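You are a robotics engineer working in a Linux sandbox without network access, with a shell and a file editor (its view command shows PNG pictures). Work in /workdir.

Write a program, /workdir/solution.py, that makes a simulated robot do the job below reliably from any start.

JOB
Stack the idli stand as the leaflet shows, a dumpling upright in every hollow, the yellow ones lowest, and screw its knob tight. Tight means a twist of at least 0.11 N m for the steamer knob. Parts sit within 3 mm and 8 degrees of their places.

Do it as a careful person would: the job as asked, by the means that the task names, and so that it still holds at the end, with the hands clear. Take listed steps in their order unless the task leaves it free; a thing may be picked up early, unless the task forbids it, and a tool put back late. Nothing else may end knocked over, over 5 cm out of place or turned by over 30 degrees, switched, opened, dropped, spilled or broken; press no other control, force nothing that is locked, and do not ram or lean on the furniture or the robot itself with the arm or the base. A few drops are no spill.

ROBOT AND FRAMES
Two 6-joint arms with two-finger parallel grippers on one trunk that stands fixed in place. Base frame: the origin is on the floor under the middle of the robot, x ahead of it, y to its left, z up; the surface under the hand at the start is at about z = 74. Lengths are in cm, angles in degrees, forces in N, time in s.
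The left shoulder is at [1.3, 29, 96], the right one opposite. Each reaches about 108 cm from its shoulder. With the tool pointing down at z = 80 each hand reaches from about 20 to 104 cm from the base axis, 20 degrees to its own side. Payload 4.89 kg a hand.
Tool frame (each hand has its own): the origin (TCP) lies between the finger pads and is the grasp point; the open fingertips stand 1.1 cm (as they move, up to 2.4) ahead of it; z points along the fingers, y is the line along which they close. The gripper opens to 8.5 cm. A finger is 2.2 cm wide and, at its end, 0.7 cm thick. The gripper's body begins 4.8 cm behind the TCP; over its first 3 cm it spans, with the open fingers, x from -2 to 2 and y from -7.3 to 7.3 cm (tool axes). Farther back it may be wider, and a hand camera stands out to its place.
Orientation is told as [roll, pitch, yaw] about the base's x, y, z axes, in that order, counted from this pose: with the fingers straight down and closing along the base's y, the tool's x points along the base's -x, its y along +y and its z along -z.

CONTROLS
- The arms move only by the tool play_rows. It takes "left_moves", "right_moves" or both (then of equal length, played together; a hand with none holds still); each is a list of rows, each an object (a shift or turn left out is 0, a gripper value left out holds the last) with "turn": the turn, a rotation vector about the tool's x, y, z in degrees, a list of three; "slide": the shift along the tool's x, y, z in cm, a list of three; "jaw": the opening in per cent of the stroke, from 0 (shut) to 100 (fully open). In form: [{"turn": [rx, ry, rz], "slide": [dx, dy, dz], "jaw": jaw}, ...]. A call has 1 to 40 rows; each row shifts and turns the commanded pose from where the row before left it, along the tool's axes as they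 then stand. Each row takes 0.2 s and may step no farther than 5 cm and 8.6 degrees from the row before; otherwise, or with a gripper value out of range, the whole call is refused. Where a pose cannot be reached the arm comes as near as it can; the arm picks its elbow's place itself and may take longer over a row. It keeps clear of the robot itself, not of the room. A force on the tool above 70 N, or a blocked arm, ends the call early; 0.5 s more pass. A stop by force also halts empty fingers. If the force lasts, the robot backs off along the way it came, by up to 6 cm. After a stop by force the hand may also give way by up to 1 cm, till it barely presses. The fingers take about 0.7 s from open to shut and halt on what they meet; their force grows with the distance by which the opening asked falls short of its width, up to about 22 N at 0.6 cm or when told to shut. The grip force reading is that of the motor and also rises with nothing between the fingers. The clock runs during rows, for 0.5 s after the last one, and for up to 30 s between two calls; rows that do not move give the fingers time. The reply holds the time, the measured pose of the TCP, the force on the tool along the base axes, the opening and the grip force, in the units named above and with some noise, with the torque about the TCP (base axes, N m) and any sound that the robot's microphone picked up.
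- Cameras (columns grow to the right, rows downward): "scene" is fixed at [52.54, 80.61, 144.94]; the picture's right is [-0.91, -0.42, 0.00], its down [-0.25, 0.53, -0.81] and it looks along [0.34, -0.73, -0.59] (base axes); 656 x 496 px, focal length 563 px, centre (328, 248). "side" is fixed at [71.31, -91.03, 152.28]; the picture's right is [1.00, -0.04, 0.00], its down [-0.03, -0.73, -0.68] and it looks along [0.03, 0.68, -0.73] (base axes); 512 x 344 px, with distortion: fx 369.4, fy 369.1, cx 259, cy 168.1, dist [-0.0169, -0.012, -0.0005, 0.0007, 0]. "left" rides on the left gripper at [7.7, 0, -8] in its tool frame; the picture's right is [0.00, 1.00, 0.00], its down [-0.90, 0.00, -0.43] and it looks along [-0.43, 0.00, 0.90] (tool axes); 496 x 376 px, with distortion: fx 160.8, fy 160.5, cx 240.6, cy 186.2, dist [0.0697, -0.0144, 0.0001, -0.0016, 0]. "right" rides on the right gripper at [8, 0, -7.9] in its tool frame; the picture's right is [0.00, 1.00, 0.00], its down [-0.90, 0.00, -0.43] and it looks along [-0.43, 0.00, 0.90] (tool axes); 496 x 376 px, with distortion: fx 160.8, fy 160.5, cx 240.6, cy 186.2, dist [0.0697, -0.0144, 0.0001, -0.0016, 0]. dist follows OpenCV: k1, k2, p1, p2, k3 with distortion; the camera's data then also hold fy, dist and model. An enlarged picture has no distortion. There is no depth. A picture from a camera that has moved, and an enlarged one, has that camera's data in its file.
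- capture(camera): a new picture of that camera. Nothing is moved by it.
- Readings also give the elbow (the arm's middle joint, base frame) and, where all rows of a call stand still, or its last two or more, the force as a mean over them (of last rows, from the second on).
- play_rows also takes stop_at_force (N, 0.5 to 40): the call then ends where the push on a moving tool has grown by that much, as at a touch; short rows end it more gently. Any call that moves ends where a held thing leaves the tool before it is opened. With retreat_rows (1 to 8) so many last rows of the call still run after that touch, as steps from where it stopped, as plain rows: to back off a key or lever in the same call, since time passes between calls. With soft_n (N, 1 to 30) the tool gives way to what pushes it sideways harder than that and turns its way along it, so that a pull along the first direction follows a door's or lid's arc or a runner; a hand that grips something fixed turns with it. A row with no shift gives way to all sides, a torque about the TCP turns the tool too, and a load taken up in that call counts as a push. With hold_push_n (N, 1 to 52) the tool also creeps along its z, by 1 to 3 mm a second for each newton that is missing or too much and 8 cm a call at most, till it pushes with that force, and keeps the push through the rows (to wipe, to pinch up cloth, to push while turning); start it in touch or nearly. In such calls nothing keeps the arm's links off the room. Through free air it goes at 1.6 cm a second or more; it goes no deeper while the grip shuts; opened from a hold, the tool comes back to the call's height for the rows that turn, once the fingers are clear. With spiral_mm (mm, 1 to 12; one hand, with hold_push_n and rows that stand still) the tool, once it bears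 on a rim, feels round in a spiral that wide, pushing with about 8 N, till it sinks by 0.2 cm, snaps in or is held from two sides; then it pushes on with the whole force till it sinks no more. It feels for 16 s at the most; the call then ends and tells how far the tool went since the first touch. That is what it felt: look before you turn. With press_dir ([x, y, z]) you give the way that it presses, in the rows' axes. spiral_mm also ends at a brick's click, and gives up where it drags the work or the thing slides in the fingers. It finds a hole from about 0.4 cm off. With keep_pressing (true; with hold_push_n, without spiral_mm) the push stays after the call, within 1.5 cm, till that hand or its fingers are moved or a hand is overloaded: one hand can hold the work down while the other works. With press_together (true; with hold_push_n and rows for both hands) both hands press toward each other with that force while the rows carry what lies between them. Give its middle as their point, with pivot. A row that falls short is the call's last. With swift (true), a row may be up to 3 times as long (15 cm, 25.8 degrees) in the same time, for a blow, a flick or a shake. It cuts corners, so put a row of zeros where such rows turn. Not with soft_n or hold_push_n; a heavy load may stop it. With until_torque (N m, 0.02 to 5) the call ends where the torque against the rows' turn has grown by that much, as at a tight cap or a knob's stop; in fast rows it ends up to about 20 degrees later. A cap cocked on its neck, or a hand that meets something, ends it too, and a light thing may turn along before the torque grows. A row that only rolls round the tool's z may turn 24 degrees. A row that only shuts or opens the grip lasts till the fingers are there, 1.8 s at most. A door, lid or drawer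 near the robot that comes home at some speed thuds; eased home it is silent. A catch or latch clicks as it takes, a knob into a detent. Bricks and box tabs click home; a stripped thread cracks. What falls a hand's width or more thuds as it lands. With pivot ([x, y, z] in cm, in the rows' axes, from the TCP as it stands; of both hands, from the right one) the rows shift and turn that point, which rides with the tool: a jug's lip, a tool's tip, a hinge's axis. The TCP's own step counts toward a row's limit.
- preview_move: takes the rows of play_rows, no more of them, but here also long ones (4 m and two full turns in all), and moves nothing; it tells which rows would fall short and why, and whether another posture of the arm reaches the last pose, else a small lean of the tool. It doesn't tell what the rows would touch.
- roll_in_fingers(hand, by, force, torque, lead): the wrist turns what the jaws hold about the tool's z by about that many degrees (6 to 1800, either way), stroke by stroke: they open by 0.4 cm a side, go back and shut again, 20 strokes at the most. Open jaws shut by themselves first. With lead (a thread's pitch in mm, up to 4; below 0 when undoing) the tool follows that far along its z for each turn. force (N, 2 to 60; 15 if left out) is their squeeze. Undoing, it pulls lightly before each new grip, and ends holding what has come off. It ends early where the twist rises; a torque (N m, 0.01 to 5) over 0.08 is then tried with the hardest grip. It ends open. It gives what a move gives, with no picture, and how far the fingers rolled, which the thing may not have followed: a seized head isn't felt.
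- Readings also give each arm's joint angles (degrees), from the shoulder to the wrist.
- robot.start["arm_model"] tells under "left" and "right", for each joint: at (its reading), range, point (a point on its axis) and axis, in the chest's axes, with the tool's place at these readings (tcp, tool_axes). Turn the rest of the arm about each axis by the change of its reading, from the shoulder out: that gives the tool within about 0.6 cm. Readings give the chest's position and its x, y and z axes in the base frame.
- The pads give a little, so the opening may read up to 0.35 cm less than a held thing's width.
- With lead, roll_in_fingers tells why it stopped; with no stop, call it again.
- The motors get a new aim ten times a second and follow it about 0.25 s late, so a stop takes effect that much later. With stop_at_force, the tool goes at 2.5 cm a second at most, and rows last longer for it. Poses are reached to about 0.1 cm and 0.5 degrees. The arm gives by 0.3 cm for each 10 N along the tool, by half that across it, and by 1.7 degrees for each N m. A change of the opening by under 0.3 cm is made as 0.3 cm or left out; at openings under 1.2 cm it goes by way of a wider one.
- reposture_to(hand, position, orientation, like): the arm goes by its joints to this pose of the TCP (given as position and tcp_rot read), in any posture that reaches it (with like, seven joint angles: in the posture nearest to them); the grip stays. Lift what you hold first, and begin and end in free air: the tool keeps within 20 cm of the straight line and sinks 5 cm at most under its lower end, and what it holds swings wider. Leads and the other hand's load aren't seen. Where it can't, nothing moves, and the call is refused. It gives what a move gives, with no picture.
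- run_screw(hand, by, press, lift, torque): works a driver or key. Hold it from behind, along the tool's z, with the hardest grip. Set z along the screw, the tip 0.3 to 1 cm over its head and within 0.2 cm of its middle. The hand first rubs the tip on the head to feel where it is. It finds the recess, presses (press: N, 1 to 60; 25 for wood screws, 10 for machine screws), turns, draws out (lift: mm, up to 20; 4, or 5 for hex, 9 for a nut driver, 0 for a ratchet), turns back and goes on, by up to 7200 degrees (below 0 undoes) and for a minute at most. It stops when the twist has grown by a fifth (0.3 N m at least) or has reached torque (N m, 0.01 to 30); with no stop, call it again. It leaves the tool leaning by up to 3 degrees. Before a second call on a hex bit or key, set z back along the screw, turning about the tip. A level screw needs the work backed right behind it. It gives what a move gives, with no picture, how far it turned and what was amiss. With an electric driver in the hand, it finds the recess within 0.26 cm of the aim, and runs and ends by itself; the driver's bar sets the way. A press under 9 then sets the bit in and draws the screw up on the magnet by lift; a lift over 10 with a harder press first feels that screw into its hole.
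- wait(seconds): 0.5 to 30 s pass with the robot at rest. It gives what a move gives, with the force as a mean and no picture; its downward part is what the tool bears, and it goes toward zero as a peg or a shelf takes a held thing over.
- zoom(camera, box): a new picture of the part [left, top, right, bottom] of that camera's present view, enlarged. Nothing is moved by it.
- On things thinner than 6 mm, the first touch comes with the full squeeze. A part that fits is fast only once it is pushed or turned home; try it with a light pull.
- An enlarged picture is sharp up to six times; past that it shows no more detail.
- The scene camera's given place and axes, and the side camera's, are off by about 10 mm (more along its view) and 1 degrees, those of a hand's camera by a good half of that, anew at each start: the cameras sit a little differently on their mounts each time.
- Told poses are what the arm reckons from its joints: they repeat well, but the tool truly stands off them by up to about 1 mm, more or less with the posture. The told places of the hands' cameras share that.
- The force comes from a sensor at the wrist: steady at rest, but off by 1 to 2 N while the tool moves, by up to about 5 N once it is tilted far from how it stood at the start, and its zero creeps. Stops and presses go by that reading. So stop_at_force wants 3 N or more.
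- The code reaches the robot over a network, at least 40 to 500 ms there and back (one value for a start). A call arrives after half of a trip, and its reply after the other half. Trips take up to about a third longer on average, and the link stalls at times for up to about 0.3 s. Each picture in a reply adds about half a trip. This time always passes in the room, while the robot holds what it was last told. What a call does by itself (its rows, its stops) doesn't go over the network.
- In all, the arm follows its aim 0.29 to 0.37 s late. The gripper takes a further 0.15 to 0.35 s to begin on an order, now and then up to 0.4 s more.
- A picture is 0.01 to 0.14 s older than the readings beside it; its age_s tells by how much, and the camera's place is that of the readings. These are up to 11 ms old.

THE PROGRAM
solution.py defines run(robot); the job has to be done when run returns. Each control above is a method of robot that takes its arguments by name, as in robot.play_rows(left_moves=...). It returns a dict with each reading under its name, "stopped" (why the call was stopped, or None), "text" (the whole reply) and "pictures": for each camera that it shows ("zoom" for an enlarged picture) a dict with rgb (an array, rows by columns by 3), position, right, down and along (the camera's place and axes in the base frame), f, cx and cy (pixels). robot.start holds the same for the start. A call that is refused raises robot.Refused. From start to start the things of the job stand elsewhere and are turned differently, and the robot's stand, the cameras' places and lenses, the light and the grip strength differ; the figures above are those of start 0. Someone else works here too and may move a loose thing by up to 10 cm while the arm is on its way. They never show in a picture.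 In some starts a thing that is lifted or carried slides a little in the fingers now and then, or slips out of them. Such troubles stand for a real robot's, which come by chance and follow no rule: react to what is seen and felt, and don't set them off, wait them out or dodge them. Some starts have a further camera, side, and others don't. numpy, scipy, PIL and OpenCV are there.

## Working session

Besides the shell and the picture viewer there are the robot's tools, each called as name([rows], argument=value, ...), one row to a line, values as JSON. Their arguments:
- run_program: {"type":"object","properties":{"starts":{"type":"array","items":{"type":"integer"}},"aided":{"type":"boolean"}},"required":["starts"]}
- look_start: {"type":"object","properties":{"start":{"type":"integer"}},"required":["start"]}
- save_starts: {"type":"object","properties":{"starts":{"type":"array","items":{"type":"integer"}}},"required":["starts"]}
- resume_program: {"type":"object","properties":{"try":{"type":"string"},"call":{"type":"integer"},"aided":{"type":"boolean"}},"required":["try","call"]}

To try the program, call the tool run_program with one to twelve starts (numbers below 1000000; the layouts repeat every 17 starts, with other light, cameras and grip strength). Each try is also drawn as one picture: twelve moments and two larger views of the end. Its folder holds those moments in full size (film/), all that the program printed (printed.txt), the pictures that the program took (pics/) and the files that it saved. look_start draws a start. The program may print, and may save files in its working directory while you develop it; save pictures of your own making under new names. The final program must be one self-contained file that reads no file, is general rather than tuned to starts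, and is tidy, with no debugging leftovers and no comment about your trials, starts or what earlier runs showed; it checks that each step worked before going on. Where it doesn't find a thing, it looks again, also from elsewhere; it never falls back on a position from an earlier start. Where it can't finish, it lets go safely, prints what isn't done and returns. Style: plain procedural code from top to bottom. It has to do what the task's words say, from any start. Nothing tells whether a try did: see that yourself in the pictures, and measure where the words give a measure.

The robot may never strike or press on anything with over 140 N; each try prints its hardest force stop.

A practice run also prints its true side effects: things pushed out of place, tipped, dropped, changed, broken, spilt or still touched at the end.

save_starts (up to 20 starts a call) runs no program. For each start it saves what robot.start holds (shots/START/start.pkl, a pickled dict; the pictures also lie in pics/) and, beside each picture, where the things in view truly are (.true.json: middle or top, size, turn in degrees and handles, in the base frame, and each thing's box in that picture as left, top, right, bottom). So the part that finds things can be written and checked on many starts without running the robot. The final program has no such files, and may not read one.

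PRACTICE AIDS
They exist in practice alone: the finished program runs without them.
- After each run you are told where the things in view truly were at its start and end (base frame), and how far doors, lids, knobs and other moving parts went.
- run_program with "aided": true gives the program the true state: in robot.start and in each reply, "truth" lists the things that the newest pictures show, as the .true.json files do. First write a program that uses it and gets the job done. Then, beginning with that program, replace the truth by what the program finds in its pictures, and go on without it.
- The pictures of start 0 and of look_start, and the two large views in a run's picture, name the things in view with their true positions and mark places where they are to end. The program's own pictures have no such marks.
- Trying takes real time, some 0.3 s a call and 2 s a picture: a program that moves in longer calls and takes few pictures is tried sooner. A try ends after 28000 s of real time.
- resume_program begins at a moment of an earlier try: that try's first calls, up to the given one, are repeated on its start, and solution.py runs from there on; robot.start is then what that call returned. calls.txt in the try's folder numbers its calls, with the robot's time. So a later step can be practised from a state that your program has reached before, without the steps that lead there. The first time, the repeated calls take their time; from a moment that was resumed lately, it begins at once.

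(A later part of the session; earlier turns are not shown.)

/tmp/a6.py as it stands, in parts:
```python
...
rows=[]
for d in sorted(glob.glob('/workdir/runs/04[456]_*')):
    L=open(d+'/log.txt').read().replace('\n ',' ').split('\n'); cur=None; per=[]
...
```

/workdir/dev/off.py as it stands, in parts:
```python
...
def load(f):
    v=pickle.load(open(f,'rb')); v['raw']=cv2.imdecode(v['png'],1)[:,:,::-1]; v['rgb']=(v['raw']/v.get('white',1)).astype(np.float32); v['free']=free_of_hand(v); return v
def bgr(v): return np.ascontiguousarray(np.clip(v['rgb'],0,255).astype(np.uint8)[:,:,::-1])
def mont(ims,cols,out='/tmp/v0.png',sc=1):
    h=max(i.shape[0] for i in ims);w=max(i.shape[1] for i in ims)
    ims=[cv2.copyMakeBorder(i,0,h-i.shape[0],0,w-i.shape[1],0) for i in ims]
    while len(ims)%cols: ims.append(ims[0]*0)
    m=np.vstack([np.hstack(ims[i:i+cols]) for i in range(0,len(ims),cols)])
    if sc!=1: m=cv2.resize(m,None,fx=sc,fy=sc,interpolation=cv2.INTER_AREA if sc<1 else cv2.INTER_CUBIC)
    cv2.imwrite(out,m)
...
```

run_program(starts=[150,140,141,144,145,147,148,149])

```text
start 150: the program ran to its end; ended at 2132 s after 1005 calls; force stops 0; side effects: none; picture: runs/049_start150/film.png
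truly, at the start (base frame, cm): steamer foot middle [82.0, -3.0, 81.9], turned -90.0 degrees; short spacer middle [77.0, -13.1, 75.0], turned 34.0 degrees; steamer plate middle [70.5, 15.6, 75.2], turned -81.0 degrees; round dumpling middle [73.7, -51.7, 75.5], turned 129.0 degrees; round dumpling middle [67.6, 0.9, 75.5], turned -121.0 degrees; round dumpling middle [97.1, -12.0, 75.5], turned 84.0 degrees; round dumpling middle [65.2, -18.1, 76.5], turned -35.0 degrees; long spacer middle [70.4, -5.9, 76.2], turned 140.0 degrees; steamer plate middle [76.0, 40.4, 75.2], turned -68.0 degrees; pointed dumpling middle [72.8, -32.9, 76.8], turned 5.0 degrees; pointed dumpling middle [96.2, -1.0, 75.8], turned 145.0 degrees; pointed dumpling middle [60.2, -26.9, 75.8], turned 97.0 degrees; pointed dumpling middle [89.7, -26.9, 75.8], turned -47.0 degrees; long spacer middle [84.8, 8.3, 76.2], turned 72.0 degrees; steamer plate middle [92.2, 25.7, 75.2], turned -49.0 degrees; pointed dumpling middle [89.2, -14.0, 75.8], turned 26.0 degrees
truly, at the end (base frame, cm): steamer foot middle [82.1, -3.1, 81.9], turned -90.0 degrees; short spacer middle [82.0, -3.1, 76.2], turned 2.0 degrees; steamer plate middle [82.0, -3.1, 77.2], turned -82.0 degrees; round dumpling middle [86.2, -6.2, 77.8], turned -20.0 degrees; round dumpling middle [85.3, 1.1, 77.8], turned 137.0 degrees; round dumpling middle [78.9, -7.3, 77.8], turned 122.0 degrees; round dumpling middle [77.9, 0.1, 77.8], turned 132.0 degrees; long spacer middle [82.1, -3.0, 79.7], turned 137.0 degrees; steamer plate middle [82.0, -3.1, 86.6], turned -82.0 degrees; pointed dumpling middle [85.2, 1.0, 87.5], turned 174.0 degrees; pointed dumpling middle [77.9, 0.1, 87.5], turned 84.0 degrees; pointed dumpling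 middle [78.8, -7.3, 87.5], turned 47.0 degrees; pointed dumpling middle [79.0, -7.2, 82.8], turned 3.0 degrees; long spacer middle [82.1, -3.1, 84.4], turned 67.0 degrees; steamer plate middle [82.1, -3.1, 81.9], turned -83.0 degrees; pointed dumpling middle [85.3, 1.1, 82.8], turned -135.0 degrees

start 140: the program ran to its end; ended at 1701 s after 914 calls; force stops 0; side effects: none; picture: runs/049_start140/film.png
truly, at the start (base frame, cm): steamer foot middle [75.6, -2.1, 81.9], turned 177.0 degrees; short spacer middle [79.5, -12.0, 75.0], turned 169.0 degrees; steamer plate middle [72.0, 17.0, 75.2], turned -90.0 degrees; round dumpling middle [74.3, -46.7, 76.5], turned 13.0 degrees; round dumpling middle [89.7, -4.0, 75.5], turned 48.0 degrees; round dumpling middle [88.3, -14.6, 75.5], turned -44.0 degrees; round dumpling middle [66.0, -53.8, 75.5], turned 42.0 degrees; long spacer middle [70.5, -13.4, 76.2], turned 134.0 degrees; steamer plate middle [81.2, 42.3, 75.2], turned -63.0 degrees; pointed dumpling middle [66.8, -29.9, 76.8], turned -91.0 degrees; pointed dumpling middle [100.2, -39.4, 75.8], turned -98.0 degrees; pointed dumpling middle [78.2, -20.9, 76.8], turned -45.0 degrees; pointed dumpling middle [98.6, -32.9, 75.8], turned 73.0 degrees; long spacer middle [61.9, -11.1, 76.2], turned -33.0 degrees; steamer plate middle [92.0, 24.0, 75.2], turned -50.0 degrees; pointed dumpling middle [68.8, -50.6, 75.6], turned -28.0 degrees
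truly, at the end (base frame, cm): steamer foot middle [75.6, -2.0, 81.9], turned 177.0 degrees; short spacer middle [75.6, -2.1, 76.2], turned 55.0 degrees; steamer plate middle [75.5, -2.0, 77.2], turned -90.0 degrees; round dumpling middle [71.8, 1.5, 77.8], turned 143.0 degrees; round dumpling middle [71.8, -5.7, 77.8], turned -131.0 degrees; round dumpling middle [79.2, 1.8, 77.8], turned 165.0 degrees; round dumpling middle [79.2, -5.6, 77.8], turned 92.0 degrees; long spacer middle [75.6, -2.1, 79.7], turned 144.0 degrees; steamer plate middle [75.5, -2.0, 86.6], turned -90.0 degrees; pointed dumpling middle [71.8, 1.7, 82.8], turned 80.0 degrees; pointed dumpling middle [71.8, -5.6, 87.5], turned -79.0 degrees; pointed dumpling middle [79.1, 1.6, 82.8], turned 126.0 degrees; pointed dumpling middle [71.8, 1.8, 87.5], turned 103.0 degrees; long spacer middle [75.6, -2.0, 84.4], turned -21.0 degrees; steamer plate middle [75.5, -2.1, 81.9], turned -90.0 degrees; pointed dumpling middle [79.3, 1.7, 87.5], turned 164.0 degrees

start 141: the program ran to its end; ended at 1654 s after 925 calls; force stops 0; side effects: none; picture: runs/049_start141/film.png
truly, at the start (base frame, cm): steamer foot middle [73.9, -13.6, 81.9], turned -90.0 degrees; short spacer middle [92.1, 8.2, 75.0], turned 65.0 degrees; steamer plate middle [74.0, 10.7, 75.2], turned -91.0 degrees; round dumpling middle [73.8, -2.3, 75.5], turned 89.0 degrees; round dumpling middle [94.0, -28.4, 75.5], turned 169.0 degrees; round dumpling middle [89.1, -19.6, 75.5], turned -40.0 degrees; round dumpling middle [78.7, -29.7, 76.5], turned 21.0 degrees; long spacer middle [83.6, -7.6, 76.2], turned 9.0 degrees; steamer plate middle [76.6, 36.6, 75.2], turned -93.0 degrees; pointed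 dumpling middle [96.4, -18.0, 75.8], turned -121.0 degrees; pointed dumpling middle [85.1, -36.9, 76.0], turned -162.0 degrees; pointed dumpling middle [65.4, -44.2, 76.8], turned -123.0 degrees; pointed dumpling middle [62.7, -23.1, 76.8], turned -173.0 degrees; long spacer middle [90.3, -6.1, 76.2], turned 0.0 degrees; steamer plate middle [98.0, 27.5, 75.2], turned -88.0 degrees; pointed dumpling middle [97.0, -41.1, 75.8], turned -10.0 degrees
truly, at the end (base frame, cm): steamer foot middle [73.9, -13.6, 81.9], turned -92.0 degrees; short spacer middle [73.9, -13.6, 87.9], turned 66.0 degrees; steamer plate middle [73.9, -13.5, 77.2], turned -95.0 degrees; round dumpling middle [70.5, -9.5, 77.8], turned 84.0 degrees; round dumpling middle [77.7, -10.0, 77.8], turned 6.0 degrees; round dumpling middle [77.2, -17.4, 77.8], turned -45.0 degrees; round dumpling middle [69.9, -16.9, 77.8], turned 96.0 degrees; long spacer middle [73.9, -13.6, 84.4], turned 80.0 degrees; steamer plate middle [74.0, -13.5, 86.6], turned -96.0 degrees; pointed dumpling middle [77.3, -17.5, 82.8], turned 66.0 degrees; pointed dumpling middle [69.9, -16.9, 82.8], turned -69.0 degrees; pointed dumpling middle [70.7, -9.6, 87.5], turned 25.0 degrees; pointed dumpling middle [70.6, -9.5, 82.8], turned -175.0 degrees; long spacer middle [73.8, -13.6, 79.7], turned 5.0 degrees; steamer plate middle [73.9, -13.5, 81.9], turned -95.0 degrees; pointed dumpling middle [77.3, -17.5, 87.5], turned 7.0 degrees
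dumplings of plate 3: a thing is no longer where it was seen
spacer 4: the left hand was stopped in row 12 (left hand): the held thing left the tool; the commanded pose is now the measured one

start 144: the program ran to its end; ended at 675 s after 421 calls; force stops 0; side effects: none; picture: runs/049_start144/film.png
truly, at the start (base frame, cm): steamer foot middle [81.9, -1.8, 81.9], turned -87.0 degrees; short spacer middle [59.1, 9.9, 75.0], turned -84.0 degrees; steamer plate middle [72.0, 17.0, 75.2], turned -90.0 degrees; round dumpling middle [70.0, -26.0, 76.5], turned 34.0 degrees; round dumpling middle [66.4, -0.1, 75.5], turned 129.0 degrees; round dumpling middle [80.1, -30.6, 76.5], turned -167.0 degrees; round dumpling middle [71.3, -15.1, 75.5], turned 39.0 degrees; long spacer middle [85.8, -12.1, 76.2], turned -86.0 degrees; steamer plate middle [81.7, 42.9, 75.2], turned -43.0 degrees; pointed dumpling middle [65.2, -43.2, 76.8], turned 128.0 degrees; pointed dumpling middle [96.2, -30.7, 75.8], turned -85.0 degrees; pointed dumpling middle [91.4, -24.7, 75.8], turned -167.0 degrees; pointed dumpling middle [63.5, -15.3, 75.8], turned -32.0 degrees; long spacer middle [95.1, -2.9, 76.2], turned -179.0 degrees; steamer plate middle [92.0, 24.0, 75.2], turned -50.0 degrees; pointed dumpling middle [92.8, -14.9, 75.8], turned 157.0 degrees
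truly, at the end (base frame, cm): steamer foot middle [81.9, -1.8, 81.9], turned -87.0 degrees; short spacer middle [59.1, 9.9, 75.0], turned -84.0 degrees; steamer plate middle [72.0, 17.0, 75.2], turned -90.0 degrees; round dumpling middle [70.0, -26.0, 76.5], turned 34.0 degrees; round dumpling middle [66.4, -0.1, 75.5], turned 129.0 degrees; round dumpling middle [80.1, -30.6, 76.5], turned -167.0 degrees; round dumpling middle [71.3, -15.1, 75.5], turned 39.0 degrees; long spacer middle [85.8, -12.1, 76.2], turned -86.0 degrees; steamer plate middle [81.7, 42.9, 75.2], turned -43.0 degrees; pointed dumpling middle [65.2, -43.2, 76.8], turned 128.0 degrees; pointed dumpling middle [96.2, -30.7, 75.8], turned -85.0 degrees; pointed dumpling middle [91.4, -24.7, 75.8], turned -167.0 degrees; pointed dumpling middle [63.5, -15.3, 75.8], turned -32.0 degrees; long spacer middle [95.1, -2.9, 76.2], turned -179.0 degrees; steamer plate middle [92.0, 24.0, 75.2], turned -50.0 degrees; pointed dumpling middle [92.8, -14.9, 75.8], turned 157.0 degrees
room for the stand: the stand was not found
room for the stand: the stand was not found
room for the stand: the stand was not found
room for the stand: the stand was not found
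room for the stand: the stand was not found
room for the stand: the stand was not found
room for the stand: the stand was not found
room for the stand: the stand was not found
room for the stand: the stand was not found
room for the stand: the stand was not found
room for the stand: the stand was not found
room for the stand: the stand was not found
Not done: room for the stand, spacer 1, room for the plates, plate 1, dumplings of plate 1, spacer 2, plate 2, dumplings of plate 2, spacer 3, plate 3, dumplings of plate 3, spacer 4, knob, tightening

start 145: the program ran to its end; ended at 1707 s after 982 calls; force stops 0; side effects: none; picture: runs/049_start145/film.png
truly, at the start (base frame, cm): steamer foot middle [72.4, -12.2, 81.9], turned -83.0 degrees; short spacer middle [62.3, -2.5, 75.0], turned -16.0 degrees; steamer plate middle [72.0, 12.0, 75.2], turned -90.0 degrees; round dumpling middle [99.5, -26.6, 75.5], turned -15.0 degrees; round dumpling middle [81.1, -40.0, 76.5], turned 163.0 degrees; round dumpling middle [98.7, -2.6, 75.5], turned 64.0 degrees; round dumpling middle [89.9, -0.2, 75.5], turned 133.0 degrees; long spacer middle [60.3, -14.5, 76.2], turned -84.0 degrees; steamer plate middle [78.5, 38.1, 75.2], turned -67.0 degrees; pointed dumpling middle [85.0, -17.1, 75.8], turned -52.0 degrees; pointed dumpling middle [68.3, -55.6, 75.8], turned -49.0 degrees; pointed dumpling middle [61.9, -40.1, 76.8], turned -15.0 degrees; pointed dumpling middle [71.1, -46.3, 76.8], turned -35.0 degrees; long spacer middle [100.9, -13.8, 76.2], turned -106.0 degrees; steamer plate middle [92.0, 19.0, 75.2], turned -50.0 degrees; pointed dumpling middle [95.5, -32.7, 75.8], turned 6.0 degrees
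truly, at the end (base frame, cm): steamer foot middle [72.3, -12.2, 81.9], turned -83.0 degrees; short spacer middle [72.4, -12.2, 87.9], turned 0.0 degrees; steamer plate middle [72.4, -12.2, 77.2], turned -95.0 degrees; round dumpling middle [68.9, -8.4, 77.8], turned 33.0 degrees; round dumpling middle [68.4, -15.6, 77.8], turned -133.0 degrees; round dumpling middle [75.7, -16.1, 77.8], turned 97.0 degrees; round dumpling middle [76.4, -8.8, 77.8], turned -32.0 degrees; long spacer middle [72.4, -12.1, 79.7], turned -87.0 degrees; steamer plate middle [72.4, -12.2, 86.6], turned -95.0 degrees; pointed dumpling middle [68.9, -8.2, 82.8], turned 107.0 degrees; pointed dumpling middle [68.4, -15.5, 87.5], turned 42.0 degrees; pointed dumpling middle [68.3, -15.6, 82.8], turned -65.0 degrees; pointed dumpling middle [69.0, -8.3, 87.5], turned 124.0 degrees; long spacer middle [72.4, -12.2, 84.4], turned -98.0 degrees; steamer plate middle [72.3, -12.2, 81.9], turned -94.0 degrees; pointed dumpling middle [76.3, -8.9, 82.8], turned -14.0 degrees
dumplings of plate 1: a thing is no longer where it was seen

start 147: the program ran to its end; ended at 2043 s after 927 calls; force stops 0; side effects: none; picture: runs/049_start147/film.png
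truly, at the start (base frame, cm): steamer foot middle [94.5, -24.6, 81.9], turned -114.0 degrees; short spacer middle [59.5, -1.0, 75.0], turned -1.0 degrees; steamer plate middle [74.0, 9.3, 75.2], turned -10.0 degrees; round dumpling middle [80.6, -29.9, 76.5], turned 6.0 degrees; round dumpling middle [64.4, -31.8, 76.5], turned -31.0 degrees; round dumpling middle [94.0, -1.7, 75.5], turned 169.0 degrees; round dumpling middle [62.8, -50.1, 75.5], turned -143.0 degrees; long spacer middle [65.1, -5.7, 76.2], turned 120.0 degrees; steamer plate middle [72.1, 35.6, 75.2], turned -90.0 degrees; pointed dumpling middle [75.1, -31.2, 76.8], turned 106.0 degrees; pointed dumpling middle [79.1, -37.6, 76.8], turned 23.0 degrees; pointed dumpling middle [69.8, -15.2, 76.0], turned -156.0 degrees; pointed dumpling middle [75.5, -54.5, 75.8], turned 166.0 degrees; long spacer middle [63.4, -11.2, 76.2], turned -95.0 degrees; steamer plate middle [106.7, 31.0, 75.2], turned -26.0 degrees; pointed dumpling middle [91.4, -47.9, 75.8], turned -64.0 degrees
truly, at the end (base frame, cm): steamer foot middle [84.5, -11.6, 81.9], turned -112.0 degrees; short spacer middle [84.5, -11.6, 76.2], turned 40.0 degrees; steamer plate middle [84.4, -11.7, 77.2], turned -40.0 degrees; round dumpling middle [84.7, -16.9, 77.8], turned -114.0 degrees; round dumpling middle [79.2, -12.1, 77.8], turned -109.0 degrees; round dumpling middle [84.1, -6.6, 77.8], turned 169.0 degrees; round dumpling middle [89.7, -11.1, 77.8], turned 57.0 degrees; long spacer middle [84.4, -11.6, 79.7], turned 42.0 degrees; steamer plate middle [84.5, -11.6, 86.6], turned -130.0 degrees; pointed dumpling middle [89.5, -11.3, 82.8], turned -61.0 degrees; pointed dumpling middle [84.0, -6.5, 87.5], turned 56.0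 degrees; pointed dumpling middle [84.8, -16.8, 82.8], turned -174.0 degrees; pointed dumpling middle [89.6, -11.2, 87.5], turned 15.0 degrees; long spacer middle [84.4, -11.6, 84.4], turned 160.0 degrees; steamer plate middle [84.5, -11.7, 81.9], turned -42.0 degrees; pointed dumpling middle [79.3, -12.0, 87.5], turned -84.0 degrees

start 148: the program ran to its end; ended at 2201 s after 1329 calls; force stops 0; side effects: none; picture: runs/049_start148/film.png
truly, at the start (base frame, cm): steamer foot middle [85.1, -7.8, 81.9], turned -71.0 degrees; short spacer middle [58.4, 14.4, 75.0], turned 44.0 degrees; steamer plate middle [72.0, 12.0, 75.2], turned -90.0 degrees; round dumpling middle [89.8, -48.9, 75.5], turned -126.0 degrees; round dumpling middle [73.7, -23.0, 76.5], turned 51.0 degrees; round dumpling middle [91.7, -26.3, 75.5], turned 129.0 degrees; round dumpling middle [80.7, -40.2, 76.5], turned -134.0 degrees; long spacer middle [69.0, -16.7, 76.2], turned 11.0 degrees; steamer plate middle [78.7, 37.9, 75.2], turned -46.0 degrees; pointed dumpling middle [70.4, -3.4, 75.8], turned 87.0 degrees; pointed dumpling middle [64.1, -9.5, 75.8], turned 65.0 degrees; pointed dumpling middle [60.1, -33.0, 75.8], turned -165.0 degrees; pointed dumpling middle [93.3, -34.6, 75.8], turned -20.0 degrees; long spacer middle [65.5, -1.5, 76.2], turned 114.0 degrees; steamer plate middle [93.3, 20.7, 75.2], turned -53.0 degrees; pointed dumpling middle [66.7, -39.7, 76.8], turned -153.0 degrees
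truly, at the end (base frame, cm): steamer foot middle [84.8, -7.8, 81.9], turned -73.0 degrees; short spacer middle [84.7, -7.8, 76.2], turned 0.0 degrees; steamer plate middle [84.8, -7.8, 77.2], turned -161.0 degrees; round dumpling middle [89.3, -10.0, 77.8], turned 57.0 degrees; round dumpling middle [87.0, -3.0, 77.8], turned 79.0 degrees; round dumpling middle [82.5, -12.6, 77.8], turned -85.0 degrees; round dumpling middle [80.0, -5.5, 77.8], turned -129.0 degrees; long spacer middle [84.8, -7.9, 79.7], turned -26.0 degrees; steamer plate middle [84.8, -7.8, 86.6], turned -73.0 degrees; pointed dumpling middle [86.8, -3.0, 82.8], turned 162.0 degrees; pointed dumpling middle [82.9, -12.7, 82.8], turned 49.0 degrees; pointed dumpling middle [87.2, -3.1, 87.5], turned 127.0 degrees; pointed dumpling middle [80.1, -5.9, 82.8], turned 13.0 degrees; long spacer middle [84.8, -7.8, 84.4], turned 151.0 degrees; steamer plate middle [84.8, -7.8, 81.9], turned -67.0 degrees; pointed dumpling middle [82.4, -12.3, 87.5], turned -167.0 degrees
plate 1: the plate has moved
dumplings of plate 1: the right hand does not hold its part
dumplings of plate 1: the right hand does not hold its part
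dumplings of plate 1: the right hand does not hold its part
dumplings of plate 2: the right hand does not hold its part

start 149: the program ran to its end; ended at 1814 s after 922 calls; force stops 0; side effects: none; picture: runs/049_start149/film.png
truly, at the start (base frame, cm): steamer foot middle [84.4, 4.5, 81.9], turned -90.0 degrees; short spacer middle [73.3, -0.2, 75.0], turned 162.0 degrees; steamer plate middle [72.6, 24.1, 75.2], turned -1.0 degrees; round dumpling middle [60.2, -27.3, 75.5], turned -163.0 degrees; round dumpling middle [60.3, -35.3, 75.5], turned 176.0 degrees; round dumpling middle [95.5, 3.2, 75.5], turned 167.0 degrees; round dumpling middle [69.9, 5.8, 75.5], turned 58.0 degrees; long spacer middle [95.5, -8.2, 76.2], turned -170.0 degrees; steamer plate middle [75.0, 47.3, 75.2], turned -6.0 degrees; pointed dumpling middle [72.5, -44.6, 75.8], turned -2.0 degrees; pointed dumpling middle [100.9, -28.5, 75.8], turned -167.0 degrees; pointed dumpling middle [77.2, -33.4, 76.8], turned 176.0 degrees; pointed dumpling middle [88.0, -14.2, 75.8], turned 2.0 degrees; long spacer middle [63.6, -1.8, 76.2], turned 82.0 degrees; steamer plate middle [107.5, 31.8, 75.2], turned 4.0 degrees; pointed dumpling middle [94.8, -40.1, 75.8], turned 166.0 degrees
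truly, at the end (base frame, cm): steamer foot middle [84.5, 4.5, 81.9], turned -90.0 degrees; short spacer middle [84.5, 4.5, 76.2], turned 76.0 degrees; steamer plate middle [84.4, 4.4, 77.2], turned -2.0 degrees; round dumpling middle [80.8, 8.2, 77.8], turned -156.0 degrees; round dumpling middle [88.0, 0.7, 77.8], turned -85.0 degrees; round dumpling middle [80.6, 1.0, 77.8], turned 75.0 degrees; round dumpling middle [88.2, 7.9, 77.8], turned 56.0 degrees; long spacer middle [84.5, 4.4, 79.7], turned -126.0 degrees; steamer plate middle [84.4, 4.5, 86.6], turned -3.0 degrees; pointed dumpling middle [88.3, 8.0, 87.5], turned -61.0 degrees; pointed dumpling middle [81.1, 8.3, 82.8], turned -138.0 degrees; pointed dumpling middle [81.0, 8.3, 87.5], turned 26.0 degrees; pointed dumpling middle [88.3, 7.9, 82.8], turned -99.0 degrees; long spacer middle [84.5, 4.5, 84.4], turned 68.0 degrees; steamer plate middle [84.5, 4.5, 81.9], turned -3.0 degrees; pointed dumpling middle [80.6, 0.9, 87.5], turned -143.0 degrees
spacer 3: the right hand was stopped in row 7 (right hand): the held thing left the tool; the commanded pose is now the measured one
```

```bash
cd /workdir; head -12 runs/049_start144/log.txt | cut -c1-200; cat > /tmp/a3.py <<'E'
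exec(open('/workdir/dev/off.py').read())
fs=sorted(glob.glob('/workdir/runs/049_start144/v*_stand.pkl'))[:2]
ims=[bgr(load(f)) for f in fs]
mont(ims,2)
E
python3 /tmp/a3.py; sed -i 's/04\[456\]_/049_/' /tmp/a6.py; python3 /tmp/a6.py | head -8; sed -n '/^def rings/,/^def /p' src/60_shapes.py; grep -h " stand \[" runs/04[4569]_*/log.txt | awk '{print int($NF*10)/10}' | sort | uniq -c | tr '\n' ';'
```

```text
1 c45 t88 CHECKPOINT finding_the_parts
2 c45 t88 over 3
3 c48 t98 stand [ 0.41 -0.21  0.  ] 0.18
4 c49 t98 stand [ 9.16 -1.    0.  ] 0.27
5 c49 t98 over 3
6 c51 t100 stand [ 0.46 -0.22  0.  ] 0.18
7 c52 t100 stand [ 9.13 -1.09  0.  ] 0.26
8 c52 t100 over 3
9 c54 t102 stand [ 0.62 -0.19  0.  ] 0.18
10 c55 t102 stand [ 9.21 -1.47  0.  ] 0.26
11 c55 t102 FAILED room for the stand the stand was not found 
12 c79 t143 stock [('fo', [86, -70]), ('pl', [92, 24]), ('pl', [72, 17]), ('pl', [82, 43]), ('po', [88, -38]), ('po', [93, -15]), ('sp', [85, -12]), ('po', [96, -31]), ('sp', [59, 10]), ('sp', [95, -2
140 r49/5 r49/5 r49/3 r49/7 r52/3 r52/6 r55/9 r46/7 r52/9 r46/10 r46/2 r49/8 r49/5 r49/5 r49/2 r52/6 r33/14 p46/3 p52/3 p52/3 p52/3 p46/3 p52/3 p46/7 p52/1 p52/2 p52/5 p46/4 p46/10 p52/2 p52/2 p46/1 p46/9 p49/3 p52/2 p52/5 p52/2 p52/2 p46/7 p49/7 p49/5 p49/3 p49/12 p52/5 p52/1
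141 r47/6 r54/5 r43/7 r54/1 r47/4 r47/1 p43/4 p54/0 p54/5 p54/2 p43/8 p54/5 p47/6 p43/6 p43/2 p47/2 p47/5 p43/3 p54/2 p54/10 p54/3 p43/5
144 
145 r52/6 r48/8 r48/3 r52/4 r52/1 r52/2 r52/1 r52/6 r48/10 r48/5 r48/5 r52/2 r44/2 r56/1 r48/7 r48/5 r52/3 r52/3 r52/4 r44/4 p52/0 p56/7 p48/1 p48/1 p48/4 p52/7 p48/8 p48/2 p52/1 p52/4 p52/0 p48/0 p52/2 p52/3 p56/1 p48/7 p48/5 p52/4 p48/8 p48/1 p48/4 p52/3 p52/2 p48/7 p44/2 p44/0 p52/1 p52/4 p48/0 p48/6 p48/1 p52/1 p48/1 p48/4 p48/3 p52/0 p52/3 p44/4
147 p44/1 r53/2 r53/2 r53/2 r44/7 r53/5 r53/5 r44/2 r53/0 r53/2 r44/9 r53/2 r53/7 r53/1 r53/4 r44/6 p53/3 p32/15 p44/7 p44/1 p53/5 p53/8 p53/2 p53/2 p44/5 p47/9 p53/1 p53/2 p53/4 p44/7 p56/8 p53/1 p32/5 p47/7 p53/7 p53/1 p53/5 p44/9
148 r53/9 r49/9 r49/0 r49/6 r53/3 r53/2 r49/6 r49/6 r49/3 r53/5 r53/4 r49/6 r49/6 r49/2 r49/2 r53/4 r53/0 r44/1 r44/7 r57/0 r53/4 r49/0 r49/7 r53/1 r49/5 r44/1 r44/5X(2,16) r40/8X(2,17) r49/8 r49/5 r49/2 r49/1 r49/2 r57/1X(2,17) r44/0 p49/7 p49/6 p53/2 p49/7 p49/3 p53/1 p44/9 p53/1 p53/7 p44/6 p49/6 p49/2 p49/12 p53/1 p53/5 p44/7 p53/2 p53/5 p44/11X(2,10) p44/7 p53/5 p53/4 p44/4 p44/11 p44/6 p49/0 p49/3 p49/0 p53/9 p53/2 p44/4 p53/5 p53/4 p57/2 p44/5
149 r47/4 r52/8 r31/16 r45/7 r52/1 r52/9 r45/6 r47/3 p52/1 p52/5 p52/7 p52/1 p45/5 p52/2 p45/7 p52/2 p52/7 p52/5 p52/3 p45/7 p45/5 p45/1 p52/5 p45/6 p52/3 p45/4 p52/2 p52/9 p45/9
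150 p48/6 p48/6 p48/3 p52/3 p52/5 p52/1 r52/1 r52/3 r48/5 r48/8 r52/1 r52/4 r48/11 r48/5 r52/9 r48/9 r48/2 r52/8 r48/8 r48/4 r52/4 r52/4 r52/1 r48/4 r52/3 r52/5 r52/0 r48/2 r48/5 r48/1 p52/4 p48/7 p48/6 p48/2 p52/2 p52/3 p52/3 p52/7 p48/7 p48/8 p48/5 p52/5 p48/8 p48/4 p48/2 p52/1 p52/2 p52/2 p52/5 p52/0 p48/5 p48/4 p52/3 p52/7 p48/7 p48/2 p52/4 p52/4 p52/3 p48/3 p52/7 p52/8 p48/2 p48/6 p48/1 p52/4 p48/5 p48/1 p48/6 p52/8 p52/1 p52/1 p44/13
def rings(view, pose, radii, reach, cell):
    """Finds concentric circles on a pose's x-y plane within reach of its middle: their middle, and a score."""
    ticks = np.arange(-int(max(radii) / cell + 3), int(max(radii) / cell + 3) + 1)
    places = ticks + 1j * ticks[:, None]
    band = sum(np.exp(-(np.abs(places) - radius / cell) ** 2 / 2) / radius for radius in radii)
    return match_edges(view, pose, band * np.exp(2j * np.angle(places)), reach, cell)


def silhouette(view, shape, middle, axis, reach, cell=0.04):
     34 0.1;     38 0.2;     20 0.3;      2 0.4;      4 0.5;     85 0.6;     35 0.7;      5 0.8;    313 0.9;
```

View /tmp/v0.png

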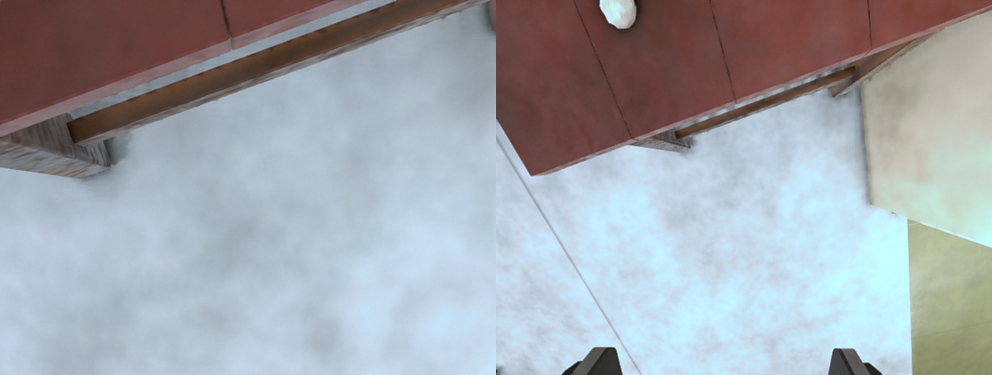

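```bash
cd /workdir; ls runs | tr '\n' ' '; for f in g5 g6 g7 g8; do echo "--$f"; head -c 900 dev/$f.py; done
```

```text
002_start14 003_start14 004_start14 005_start14 006_start14 007_start10 007_start4 007_start6 007_start7 008_start16 009_start17 009_start18 009_start19 009_start20 009_start21 009_start22 009_start23 009_start24 009_start27 009_start28 009_start29 009_start30 010_start31 011_start31 012_start31 013_start6 014_start31 015_start31 016_start34 016_start40 017_start40 018_start40 019_start6 020_start6 021_start34 021_start40 022_start34 022_start40 023_start34 024_start34 025_start34 026_start34 027_start17 027_start34 028_start17 029_start17 029_start34 030_start17 030_start34 031_start40 032_start40 033_start40 034_start40 035_start31 035_start34 035_start53 035_start57 036_start57 037_start57 038_start35 038_start36 038_start37 038_start38 038_start44 039_start38 040_start38 041_start38 042_start38 043_start38 044_start104 044_start107 044_start109 044_start110 044_start111 044_start113 045_start114 045_start115 045_start116 045_start117 045_start118 045_start121 045_start126 046_start119 046_start120 046_start122 046_start125 046_start129 046_start132 046_start133 046_start134 047_start133 048_start133 049_start140 049_start141 049_start144 049_start145 049_start147 049_start148 049_start149 049_start150 --g5
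def run(robot):
    def go(rows):
        r=robot.play_rows(right_moves=rows); return r
    def sh(r,t0): return '%.2f/%.1f%s(%.1f)'%(r['right_opening'],r['right_grasp_force'],'L' if r['stopped'] else '',r['time_s']-t0)
    J=lambda o:100*o/8.5
    shown=0
    for mode in 'ABAB':
        out=''
        for k in range(9):
            t=go([{'jaw':J(3.72)},{}])['time_s']
            if mode=='A': r=go([{'jaw':J(3.39)},{}])
            else: r=go([{'jaw':J(3.39),'slide':[0.03,0,0]},{'slide':[-0.03,0,0]},{},{}])
            w=robot.wait(seconds=1.0)
            out+=' '+sh(r,t)+'>'+sh(w,t)[:-5]
            if abs(r['right_opening']-3.42)>0.25 and shown<1: shown+=1; print(r['text'][:420])
        print(mode,out)
--g6
def rd(hand): return '%.2f/%.1f%s'%(opening_of(hand),reading(hand,'grasp_force'),'L' if S['reply']['stopped'] else '')
def run(robot):
    set_up(Counting(robot)); get_bearings(); log=open('g.txt','w')
    for thing in sorted(listed('round','pointed'),key=lambda t:t['at'][1])[:9]:
        kind=thing['kind']; hand='right'
        try:
            v=top_view(hand,thing); bases=[BOARD_HEIGHT if board_gap(thing['at'][None]*[1,1,0]+[0,0,S['table']+0.9])[0]<0 else 0]
            mid=at_height(thing['at'],bases[0]+WAIST[kind]); mid,sc=silhouette(v,kind,onto_plane(v,project(v,thing['at']),mid),UP,1.0); mid=onto_plane(v,project(v,mid),at_height(mid,bases[0]+WAIST[kind]))
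            pose=best_pose(hand,all_round(mid,LEAN,GRIP_POINT[kind]),6.0,thing)
            if pose is None or sc<0.6: continue
            travel(hand,shifted(pose,3.5*UP),opening=6.0); seen=sight(hand,kind,mid,UP); pose=shifted--g7
def rd(hand): return '%.2f/%.1f%s'%(opening_of(hand),reading(hand,'grasp_force'),'L' if S['reply']['stopped'] else '')
def inh(hand,kind,point):
    mid=apply(pose_of(hand),point); v=look(hand,mid,3.0); w=outline(v,mid,kind); e=v['camera'][:3,3]; p=e+w*((mid[2]-0.15-e[2])/w[:,2])[:,None]; y=pose_of(hand)[:3,1]; x=np.cross(y,UP)
    a,b=(p-mid)@y,(p-mid)@x; save_quiet(v,'inh')
    f=least_squares(lambda q:np.hypot(a,b-q[0])-q[1],[0,1.8],loss='soft_l1',f_scale=0.02).x
    return np.array([f[0],(e[2]-mid[2])/f[1]])
def run(robot):
    set_up(Counting(robot)); get_bearings(); log=open('g.txt','w')
    for thing in sorted(listed('round','pointed'),key=lambda t:t['at'][1])[:9]:
        kind=thing['kind']; hand='right'
        try:
            v=top_view(hand,thing); bases=[BOARD_HEIGHT if board_gap(thing['at'][None]*[1,1,0]+[0,0,S['table']+0.9])[0]<0 else 0]
            mid=at_height(thing['at--g8

def run(robot):
    restore(robot,'/workdir/runs/035_start57/state_d1p1.pkl')
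    thing=min(listed('round'),key=lambda t:span(t['at'],(72.6,-22.2))); thing['misses']=-1
    print(see_to('dumpling 2 of plate 1',set_dumpling,dumpling_is_in,'round',2))
```

```bash
cd /workdir; for r in 02[1-9]* 030*; do :; done; for d in runs/02[1-9]_* runs/030_*; do echo "== $d"; cat $d/printed.txt $d/g.txt 2>/dev/null | head -7 | cut -c1-330; done 2>/dev/null | head -90
```

```text
== runs/021_start34
dumpling 1 0: the right hand was stopped in row 1 (right hand): the held thing left the tool; the commanded pose is now the measured one
dumpling 1 0: the right hand was stopped in row 1 (right hand): the held thing left the tool; the commanded pose is now the measured one
dumpling 1 0: the right hand does not hold its part
dumpling 1 0: a thing is no longer where it was seen
GAVE UP dumpling 1 0
== runs/021_start40
GAVE UP the left hand was stopped in row 6 (left hand): the held thing left the tool; the commanded pose is now the measured one
== runs/022_start34
dumpling 1 0: the right hand does not hold its part
dumpling 1 0: the right hand met something: stopped in row 3 (right hand): the force on the tool changed by as much as was asked; the commanded pose now lies on the row's line, as far along as the tool got
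dumpling 1 0: the right hand does not hold its part
dumpling 1 0: the right hand does not hold its part
dumpling 1 0: the right hand met something: stopped in row 3 (right hand): the force on the tool changed by as much as was asked; the commanded pose now lies on the row's line, as far along as the tool got
dumpling 1 1: there is no room to grip a round
dumpling 1 1: the right hand met something: stopped in row 3 (right hand): the force on the tool changed by as much as was asked; the commanded pose now lies on the row's line, as far along as the tool got
== runs/022_start40
dumpling 1 1: the right hand does not hold its part
dumpling 2 3: the right hand does not hold its part
GAVE UP the rod is out of reach
== runs/023_start34
w 3.48 3.58
 4.10>4.12/0.0 3.80>3.84/0.0 3.49>3.55/0.1 w 3.48 3.56
 4.10>4.12/0.1 3.80>3.84/0.0 3.49>3.55/0.7 w 3.48 3.58
 4.10>4.15/0.1 3.80>3.84/0.1 3.49>3.55/0.4 w 3.48 3.58
 4.00>4.08/0.1 3.70>3.67/0.0 3.39>3.40/1.0 w 3.48 3.58
 4.00>4.00/0.0 3.70>3.67/0.1 3.39>3.44/0.4 w 3.48 3.56
 4.00>4.00/0.0 3.70>3.72/0.0 3.39>3.31/2.3 w 3.48 3.58
== runs/024_start34
w 3.48 3.58
 3.73>3.72/0.0 3.42>3.48/0.5 end 3.44/0.4 False False False [9.29 9.78] [0.02 0.09] w 3.50 3.60
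 3.73>3.76/0.0 3.42>3.48/0.1 end 3.48/0.0 False False False [8.92 9.8 ] [0.09 0.01] w 3.48 3.58
 3.73>3.76/0.0 3.42>2.71/6.7 end 3.44/0.0 True False False [16.62  9.48] [-0.48  0.21] w 3.30 3.60
 3.79>3.84/0.1 3.48>3.44/0.0 end 3.44/0.0 False False False [16.14  9.66] [-0.01 -0.01] w 3.32 3.58
 3.79>3.84/0.1 3.48>3.44/0.0 end 3.44/0.1 False False False [16.12  9.62] [0.03 0.01] w 3.28 3.58
 3.83>3.84/0.0 3.52>3.55/0.2 end 3.55/0.1 False False False [16.13  9.64] [0.01 0.  ] w 3.30 3.60
== runs/025_start34
['stopped', 'text', 'every row is in reach', 'pictures']
Traceback (most recent call last):
  File "solution.py", line 1887, in run
== runs/026_start34
3.35: 3.40/1.2 3.40/0.9 dt 2.30 [3.8 3.8 3.8 3.8 3.8 3.8 3.8]    w 3.48 3.56
3.30: 3.31/1.8 3.31/0.8 dt 2.30 [3.77 3.77 3.77 3.75 3.75 3.77 3.77]    w 3.50 3.58
3.25: 3.29/1.1 3.29/1.4 dt 2.40 [3.7 3.7 3.7 3.7 3.7 3.7 3.7]    w 3.52 3.62
3.20: 3.19/2.4 3.19/2.1 dt 2.20 [3.57 3.57 3.55 3.55 3.55 3.57 3.55]    w 3.50 3.58
3.10L: 3.12/0.1 3.17/0.3 dt 2.30 [3.57 3.57 3.57 3.57 3.57 3.57 3.57]    w 3.22 3.60
3.00L: 3.00/1.1 3.00/0.6 dt 2.30 [3.42 3.42 3.42 3.4  3.4  3.42 3.4 ]    w 3.10 3.62
== runs/027_start17
pointed w 3.41 3.42 c 0.03| [3.41] 3.48/1.0 3.48/0.2L 3.43/1.1 3.48/1.0 d-0.00 [3.37] 3.40/1.3 3.43/1.1 3.40/1.4 3.43/0.9 d-0.01 [3.33] 3.40/1.2 3.40/0.7 3.40/0.6 3.43/1.2 d-0.00 [3.29] 3.40/1.4 3.35/1.6 3.40/1.2 3.40/1.8 d-0.01 [3.25] 3.35/0.9 3.35/2.1 3.35/2.2 3.32/1.6 d-0.01 [3.21] 3.32/1.8 3.27/1.5 3.32/1.6 3.27/1.5 d-0.01
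round w 3.63 3.66 c 0.04| [3.51] 3.56/0.3 3.56/0.7 3.56/0.4 3.56/0.1 d-0.01 [3.47] 3.51/0.2 3.51/0.7 3.51/0.5 3.56/0.1 d-0.01 [3.43] 3.48/0.3 3.48/0.0L 3.43/0.3 3.48/0.9 d0.00 [3.39] 3.43/0.5 3.43/0.5 3.48/0.0L 3.43/1.1 d0.00 [3.35] 3.32/1.4 3.08/11.2 3.40/0.9 3.43/1.3 d-0.00 [3.31] 3.40/1.1 3.35/1.1 3.40/1.5 3.35/1.6 d-0.00
pointed w 3.41 3.42 c 0.01| [3.41] 3.48/0.4 3.48/0.5L 2.97/0.1 3.43/1.1 d0.01 [3.37] 3.43/0.8L 3.40/0.8 3.43/0.6 3.43/0.1L d0.01 [3.33] 3.40/0.7 3.40/0.8 3.40/1.2 3.40/0.5 d-0.00 [3.29] 3.40/1.4 3.40/1.4 3.35/1.4 3.40/1.4 d-0.01 [3.25] 3.32/1.7 3.35/0.9 3.32/1.4 3.40/1.5 d0.01 [3.21] 3.27/1.9 3.27/1.9 4.21/0.1 3.32/1.0 d0.06
round w 3.64 3.67 c 0.01| [3.51] 3.51/0.0 3.56/0.2 3.56/0.3 3.56/0.7 d-0.00 [3.47] 3.48/0.6 3.48/0.4 3.51/0.0 3.51/0.3 d-0.00 [3.43] 3.43/0.3 3.48/1.1 3.48/0.3 3.51/0.6 d0.00 [3.39] 3.43/0.4 3.40/0.6 3.43/1.1 3.43/0.1L d-0.00 [3.35] 3.40/0.0 3.35/0.3 3.40/0.2 4.24/0.0 d-0.01 [3.31] 3.35/0.9 3.40/0.6 3.35/0.9 4.32/0.0L d-0.00
pointed w 3.39 3.42 c 0.00| [3.41] 3.48/0.3 3.48/0.8L 4.29/0.7 3.43/0.2L d0.02 [3.37] 3.40/0.6 3.43/0.8 3.83/1.7L 3.40/0.9L d0.04 [3.33] 3.92/1.4L 3.35/1.1 3.40/0.7 4.29/0.1 d0.05
pointed w 3.40 3.42 c -0.02| [3.41] 3.48/0.4 3.43/0.1L 4.35/0.1 3.48/0.3 d0.02 [3.37] 3.40/1.1 3.43/0.3 3.43/0.5L 3.48/0.0L d0.01 [3.33] 3.40/1.1 3.40/0.3 3.40/1.2L 3.48/1.5 d0.03 [3.29] 3.40/0.8 3.35/1.3 3.35/0.9 3.32/1.9 d0.02 [3.25] 3.32/1.4 3.35/1.2 3.32/1.2 3.35/0.3 d0.02 [3.21] 3.32/1.0 3.27/1.9 3.32/1.7 3.32/1.3 d0.04
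pointed w 3.40 3.42 c -0.00| [3.41] 3.43/0.7 3.48/0.6 3.16/12.5 3.48/0.0L d0.00 [3.37] 3.43/0.4 3.40/0.9 3.43/0.8 3.40/0.8 d0.01 [3.33] 3.40/0.9 3.35/0.0 3.43/1.4 3.40/1.4 d0.00 [3.29] 3.35/1.4 3.40/1.1 3.35/1.4 3.40/0.9 d0.00 [3.25] 3.35/0.3 3.32/1.1 3.35/0.9 3.32/2.0 d0.00 [3.21] 3.32/2.5 3.32/2.1 3.32/1.3 3.27/1.3 d0.01
== runs/027_start34
pointed w 3.40 3.42 c -0.04| [3.41] 3.48/0.7 3.48/0.0L 3.48/0.1 3.40/0.1 d0.05
round w 3.64 3.66 c -0.01| [3.51] 3.52/0.8 3.52/0.6 3.52/0.2 3.55/0.5 d-0.00 [3.47] 3.48/1.0 3.48/0.4 3.48/0.5 3.52/0.4 d0.00 [3.43] 3.44/0.6 3.48/0.6 3.48/0.6 3.31/0.7 d0.00 [3.39] 3.44/1.0 3.52/2.4 3.48/0.3 3.40/0.4 d0.09
pointed w 3.41 3.42 c 0.01| [3.41] 3.40/0.2L 3.44/0.2 3.48/0.6 3.48/0.7 d0.07
round w 3.64 3.66 c -0.04| [3.51] 3.55/0.1 3.55/0.1 3.55/0.1 3.55/0.0 d-0.00 [3.47] 3.48/0.5 3.48/0.7 3.48/0.3 3.52/0.9 d-0.00 [3.43] 3.44/0.5 3.44/0.0 3.44/0.1 3.48/0.4 d-0.00 [3.39] 3.40/0.3 3.40/0.1 3.44/0.4 3.44/0.1L d0.07
pointed w 3.40 3.43 c -0.04| [3.41] 3.31/0.8 3.40/0.9 3.44/1.1 3.44/0.4 d-0.01 [3.37] 3.40/0.6 3.40/0.9 3.31/1.2 2.95/14.4 d0.16
pointed w 3.41 3.42 c 0.00| [3.41] 3.31/2.2 3.40/0.0L 3.44/0.4 3.44/0.0 d0.10
pointed w 3.40 3.43 c -0.02| [3.41] 3.44/0.1L 3.44/0.7 3.48/0.4 3.48/0.4 d0.06
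== runs/028_start17
time_s: 549.1
left_position: [47.98, 53.98, 101.94]
left_tcp_rot: [0.0, -0.1, -120.1]
left_force: [0.5, 0.8, -0.3]
left_mean force: [0.57, 0.81, -0.29]
left_torque: [-0.1, 0.05, 0.0]
left_opening: 8.53
== runs/029_start17
pointed w 3.42| [3.53] 3.56/0.5 3.56/0.3 H d0.01; [3.50] 3.56/0.0 3.56/0.1 H d-0.00; [3.50] 3.56/0.3 3.56/0.3 H d0.01; [3.47] 3.51/0.4 3.48/0.6 H d0.00; [3.47] 3.51/0.9 3.51/0.1 H d0.00; [-3.36] 3.40/0.0>3.35/5.2L fz0.8 dz0.82 3.40/0.8 -- d-0.00; [-3.28] 3.32/0.2>3.35/1.0L fz0.7 dz0.98 3.32/0.0 -- d0.00;
round w 3.65| [3.56] 3.56/0.2 3.56/0.0 H d0.01; [3.53] 3.56/0.5 3.56/0.5 -- d0.01; [3.53] 3.56/0.1 3.56/0.0 -- d0.00; [3.50] 3.56/0.1 3.56/0.2 -- d0.02; [3.50] 3.51/0.3 3.51/0.1 H d0.00; [-3.42] 3.40/0.0>3.40/0.0L fz0.5 dz0.84 3.40/0.1 -- d0.00; [-3.36] 3.32/0.2>3.35/0.1L fz1.3 dz0.97 3.32/0.2 -- d0.00;
pointed w 3.41| [3.53] 3.51/0.3 3.51/0.3 H d-0.01; [3.50] 3.51/0.2 3.51/0.5 H d-0.00; [3.50] 3.56/0.0 3.51/0.0 -- d-0.01; [3.47] 3.43/0.5 3.43/0.1 -- d-0.01; [3.47] 3.43/0.0 3.43/0.1 H d0.00; [-3.36] 3.32/0.1>3.32/0.2 fz1.2 dz0.03 3.32/0.0 H d-0.19; [-3.28] 3.32/0.0>3.35/0.0 fz0.7 dz0.00 3.32/0.0 H d-0.19;
round w 3.65| [3.56] 3.56/0.1 3.56/0.2 H d0.00; [3.53] 3.56/0.6 3.56/0.1 H d0.00; [3.53] 3.59/0.3 3.59/0.3 H d-0.00; [3.50] 3.51/0.5 3.51/0.2 H d0.01; [3.50] 3.51/0.0 3.51/0.3 H d0.01; [-3.42] 3.40/0.0>3.43/0.1L fz1.0 dz0.93 3.40/0.0 -- d-0.02; [-3.36] 3.32/0.0>3.35/0.3 fz1.2 dz0.10 3.32/0.1 -- d0.05;
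pointed w 3.40| [3.53] 3.56/0.3 3.56/0.3 H d0.00; [3.50] 3.56/0.0 3.51/0.0 -- d-0.01; [3.50] 3.56/0.0 3.56/0.1 -- d-0.01; [3.47] 3.43/0.5 3.43/0.1 -- d-0.01; [3.47] 3.43/0.0 3.43/0.0 -- d0.00; [-3.36] 3.35/0.1>3.35/0.2 fz0.9 dz-0.04 3.35/0.1 -- d0.00; [-3.28] 3.24/0.1>3.27/0.4 fz0.1 dz0.05 3.27/0.8 H d0.02;
pointed w 3.41| [3.53] 3.51/0.4 3.51/0.4 H d-0.00; [3.50] 3.51/0.0 3.51/0.2 H d0.00; [3.50] 3.56/0.0 3.56/0.6 H d-0.01; [3.47] 3.48/0.9 3.48/0.3 H d0.01; [3.47] 3.51/0.3 3.48/0.3 H d-0.01; [-3.36] 3.40/0.0>3.43/0.4L fz0.4 dz0.70 3.32/0.1L -- d0.01; [-3.28] 3.27/0.0>3.32/0.8L fz-0.3 dz1.12 3.32/0.6 -- d0.02;
pointed w 3.39| [3.53] 3.56/0.3 3.56/0.7 H d0.02; [3.50] 3.56/0.4 3.56/0.1 H d-0.00; [3.50] 3.48/0.7 3.48/0.7 H d-0.00; [3.47] 3.51/0.3 3.51/0.3 H d-0.01; [3.47] 3.51/0.3 3.51/0.7 H d0.00; [-3.36] 3.32/0.1>3.40/1.4 fz1.0 dz-0.03 3.40/0.8 H d-0.02; [-3.28] 3.27/0.0>3.32/0.6L fz0.6 dz1.10 3.27/0.1 -- d-0.02;
== runs/029_start34
pointed w 3.42| [3.53] 3.55/0.5 3.55/0.2 H d0.00; [3.50] 3.55/0.3 3.55/0.1 H d-0.00; [3.50] 3.55/0.6 3.55/0.1 H d0.00; [3.47] 3.48/0.2 3.48/0.5 H d-0.00; [3.47] 3.48/0.1 3.48/0.5 H d0.00; [-3.36] 3.40/0.1>3.40/0.7L fz-0.1 dz0.65 3.40/0.6 H d0.00; [-3.28] 3.31/0.0>3.36/1.8L fz0.1 dz1.16 3.36/0.5 -- d0.00;
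round w 3.65| [3.56] 3.60/0.0 3.60/0.1 -- d-0.00; [3.53] 3.52/0.5 3.52/0.4 H d0.00; [3.53] 3.52/0.2 3.52/0.5 H d0.00; [3.50] 3.55/0.4 3.55/0.2 H d0.01; [3.50] 3.55/0.1 3.55/0.1 H d0.00; [-3.42] 3.44/0.1>3.48/0.3L fz-0.5 dz0.66 3.48/0.6 H d0.01; [-3.36] 3.36/0.0>3.40/0.7L fz0.2 dz0.65 3.36/0.0 -- d0.00;
pointed w 3.41| [3.53] 3.55/0.1 3.55/0.3 H d0.01; [3.50] 3.55/0.2 3.55/0.1 -- d0.01; [3.50] 3.52/0.0 3.52/0.0 -- d0.02; [3.47] 3.44/0.1 3.44/0.0 -- d-0.19; [3.47] 3.44/0.1 3.44/0.1 H d-0.19; [-3.36] 3.36/0.1>3.36/0.1 fz0.2 dz0.00 3.36/0.0 H d-0.19; [-3.28] 3.24/0.1>3.24/0.0 fz0.7 dz-0.01 3.24/0.0 H d-0.19;
round w 3.66| [3.56] 3.55/0.8 3.55/0.4 H d0.01; [3.53] 3.55/0.5 3.55/0.1 H d0.01; [3.53] 3.55/0.6 3.55/0.1 H d0.01; [3.50] 3.48/0.3 3.48/0.3 H d0.00; [3.50] 3.52/0.1 3.52/0.4 H d0.01; [-3.42] 3.40/0.0>3.40/0.6L fz0.6 dz0.85 3.40/0.0 -- d0.00; [-3.36] 3.40/0.1>3.40/0.5 fz1.0 dz-0.01 3.40/0.0 H d0.06;
pointed w 3.41| [3.53] 3.52/0.3 3.52/0.0 H d-0.01; [3.50] 3.52/0.5 3.55/0.9 H d0.00; [3.50] 3.55/0.3 3.52/0.0 -- d-0.01; [3.47] 3.48/0.4 3.44/0.5 H d-0.00; [3.47] 3.48/0.5 3.48/0.1 H d-0.00; [-3.36] 3.36/0.0>3.40/0.5L fz0.0 dz0.57 3.36/0.0 -- d-0.00; [-3.28] 3.29/0.1>3.31/0.4L fz0.4 dz0.47 3.31/0.7 H d0.01;
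pointed w 3.42| [3.53] 3.55/0.3 3.55/0.7 H d0.00; [3.50] 3.55/0.3 3.55/0.3 H d-0.01; [3.50] 3.55/0.3 3.55/0.5 H d0.00; [3.47] 3.48/0.4 3.48/0.5 H d-0.01; [3.47] 3.48/0.4 3.48/0.7 H d-0.00; [-3.36] 3.40/0.1>3.40/0.7L fz0.7 dz0.81 3.40/0.8 H d0.00; [-3.28] 3.29/0.2>3.29/0.8L fz0.7 dz1.14 3.29/0.4 -- d0.01;
```

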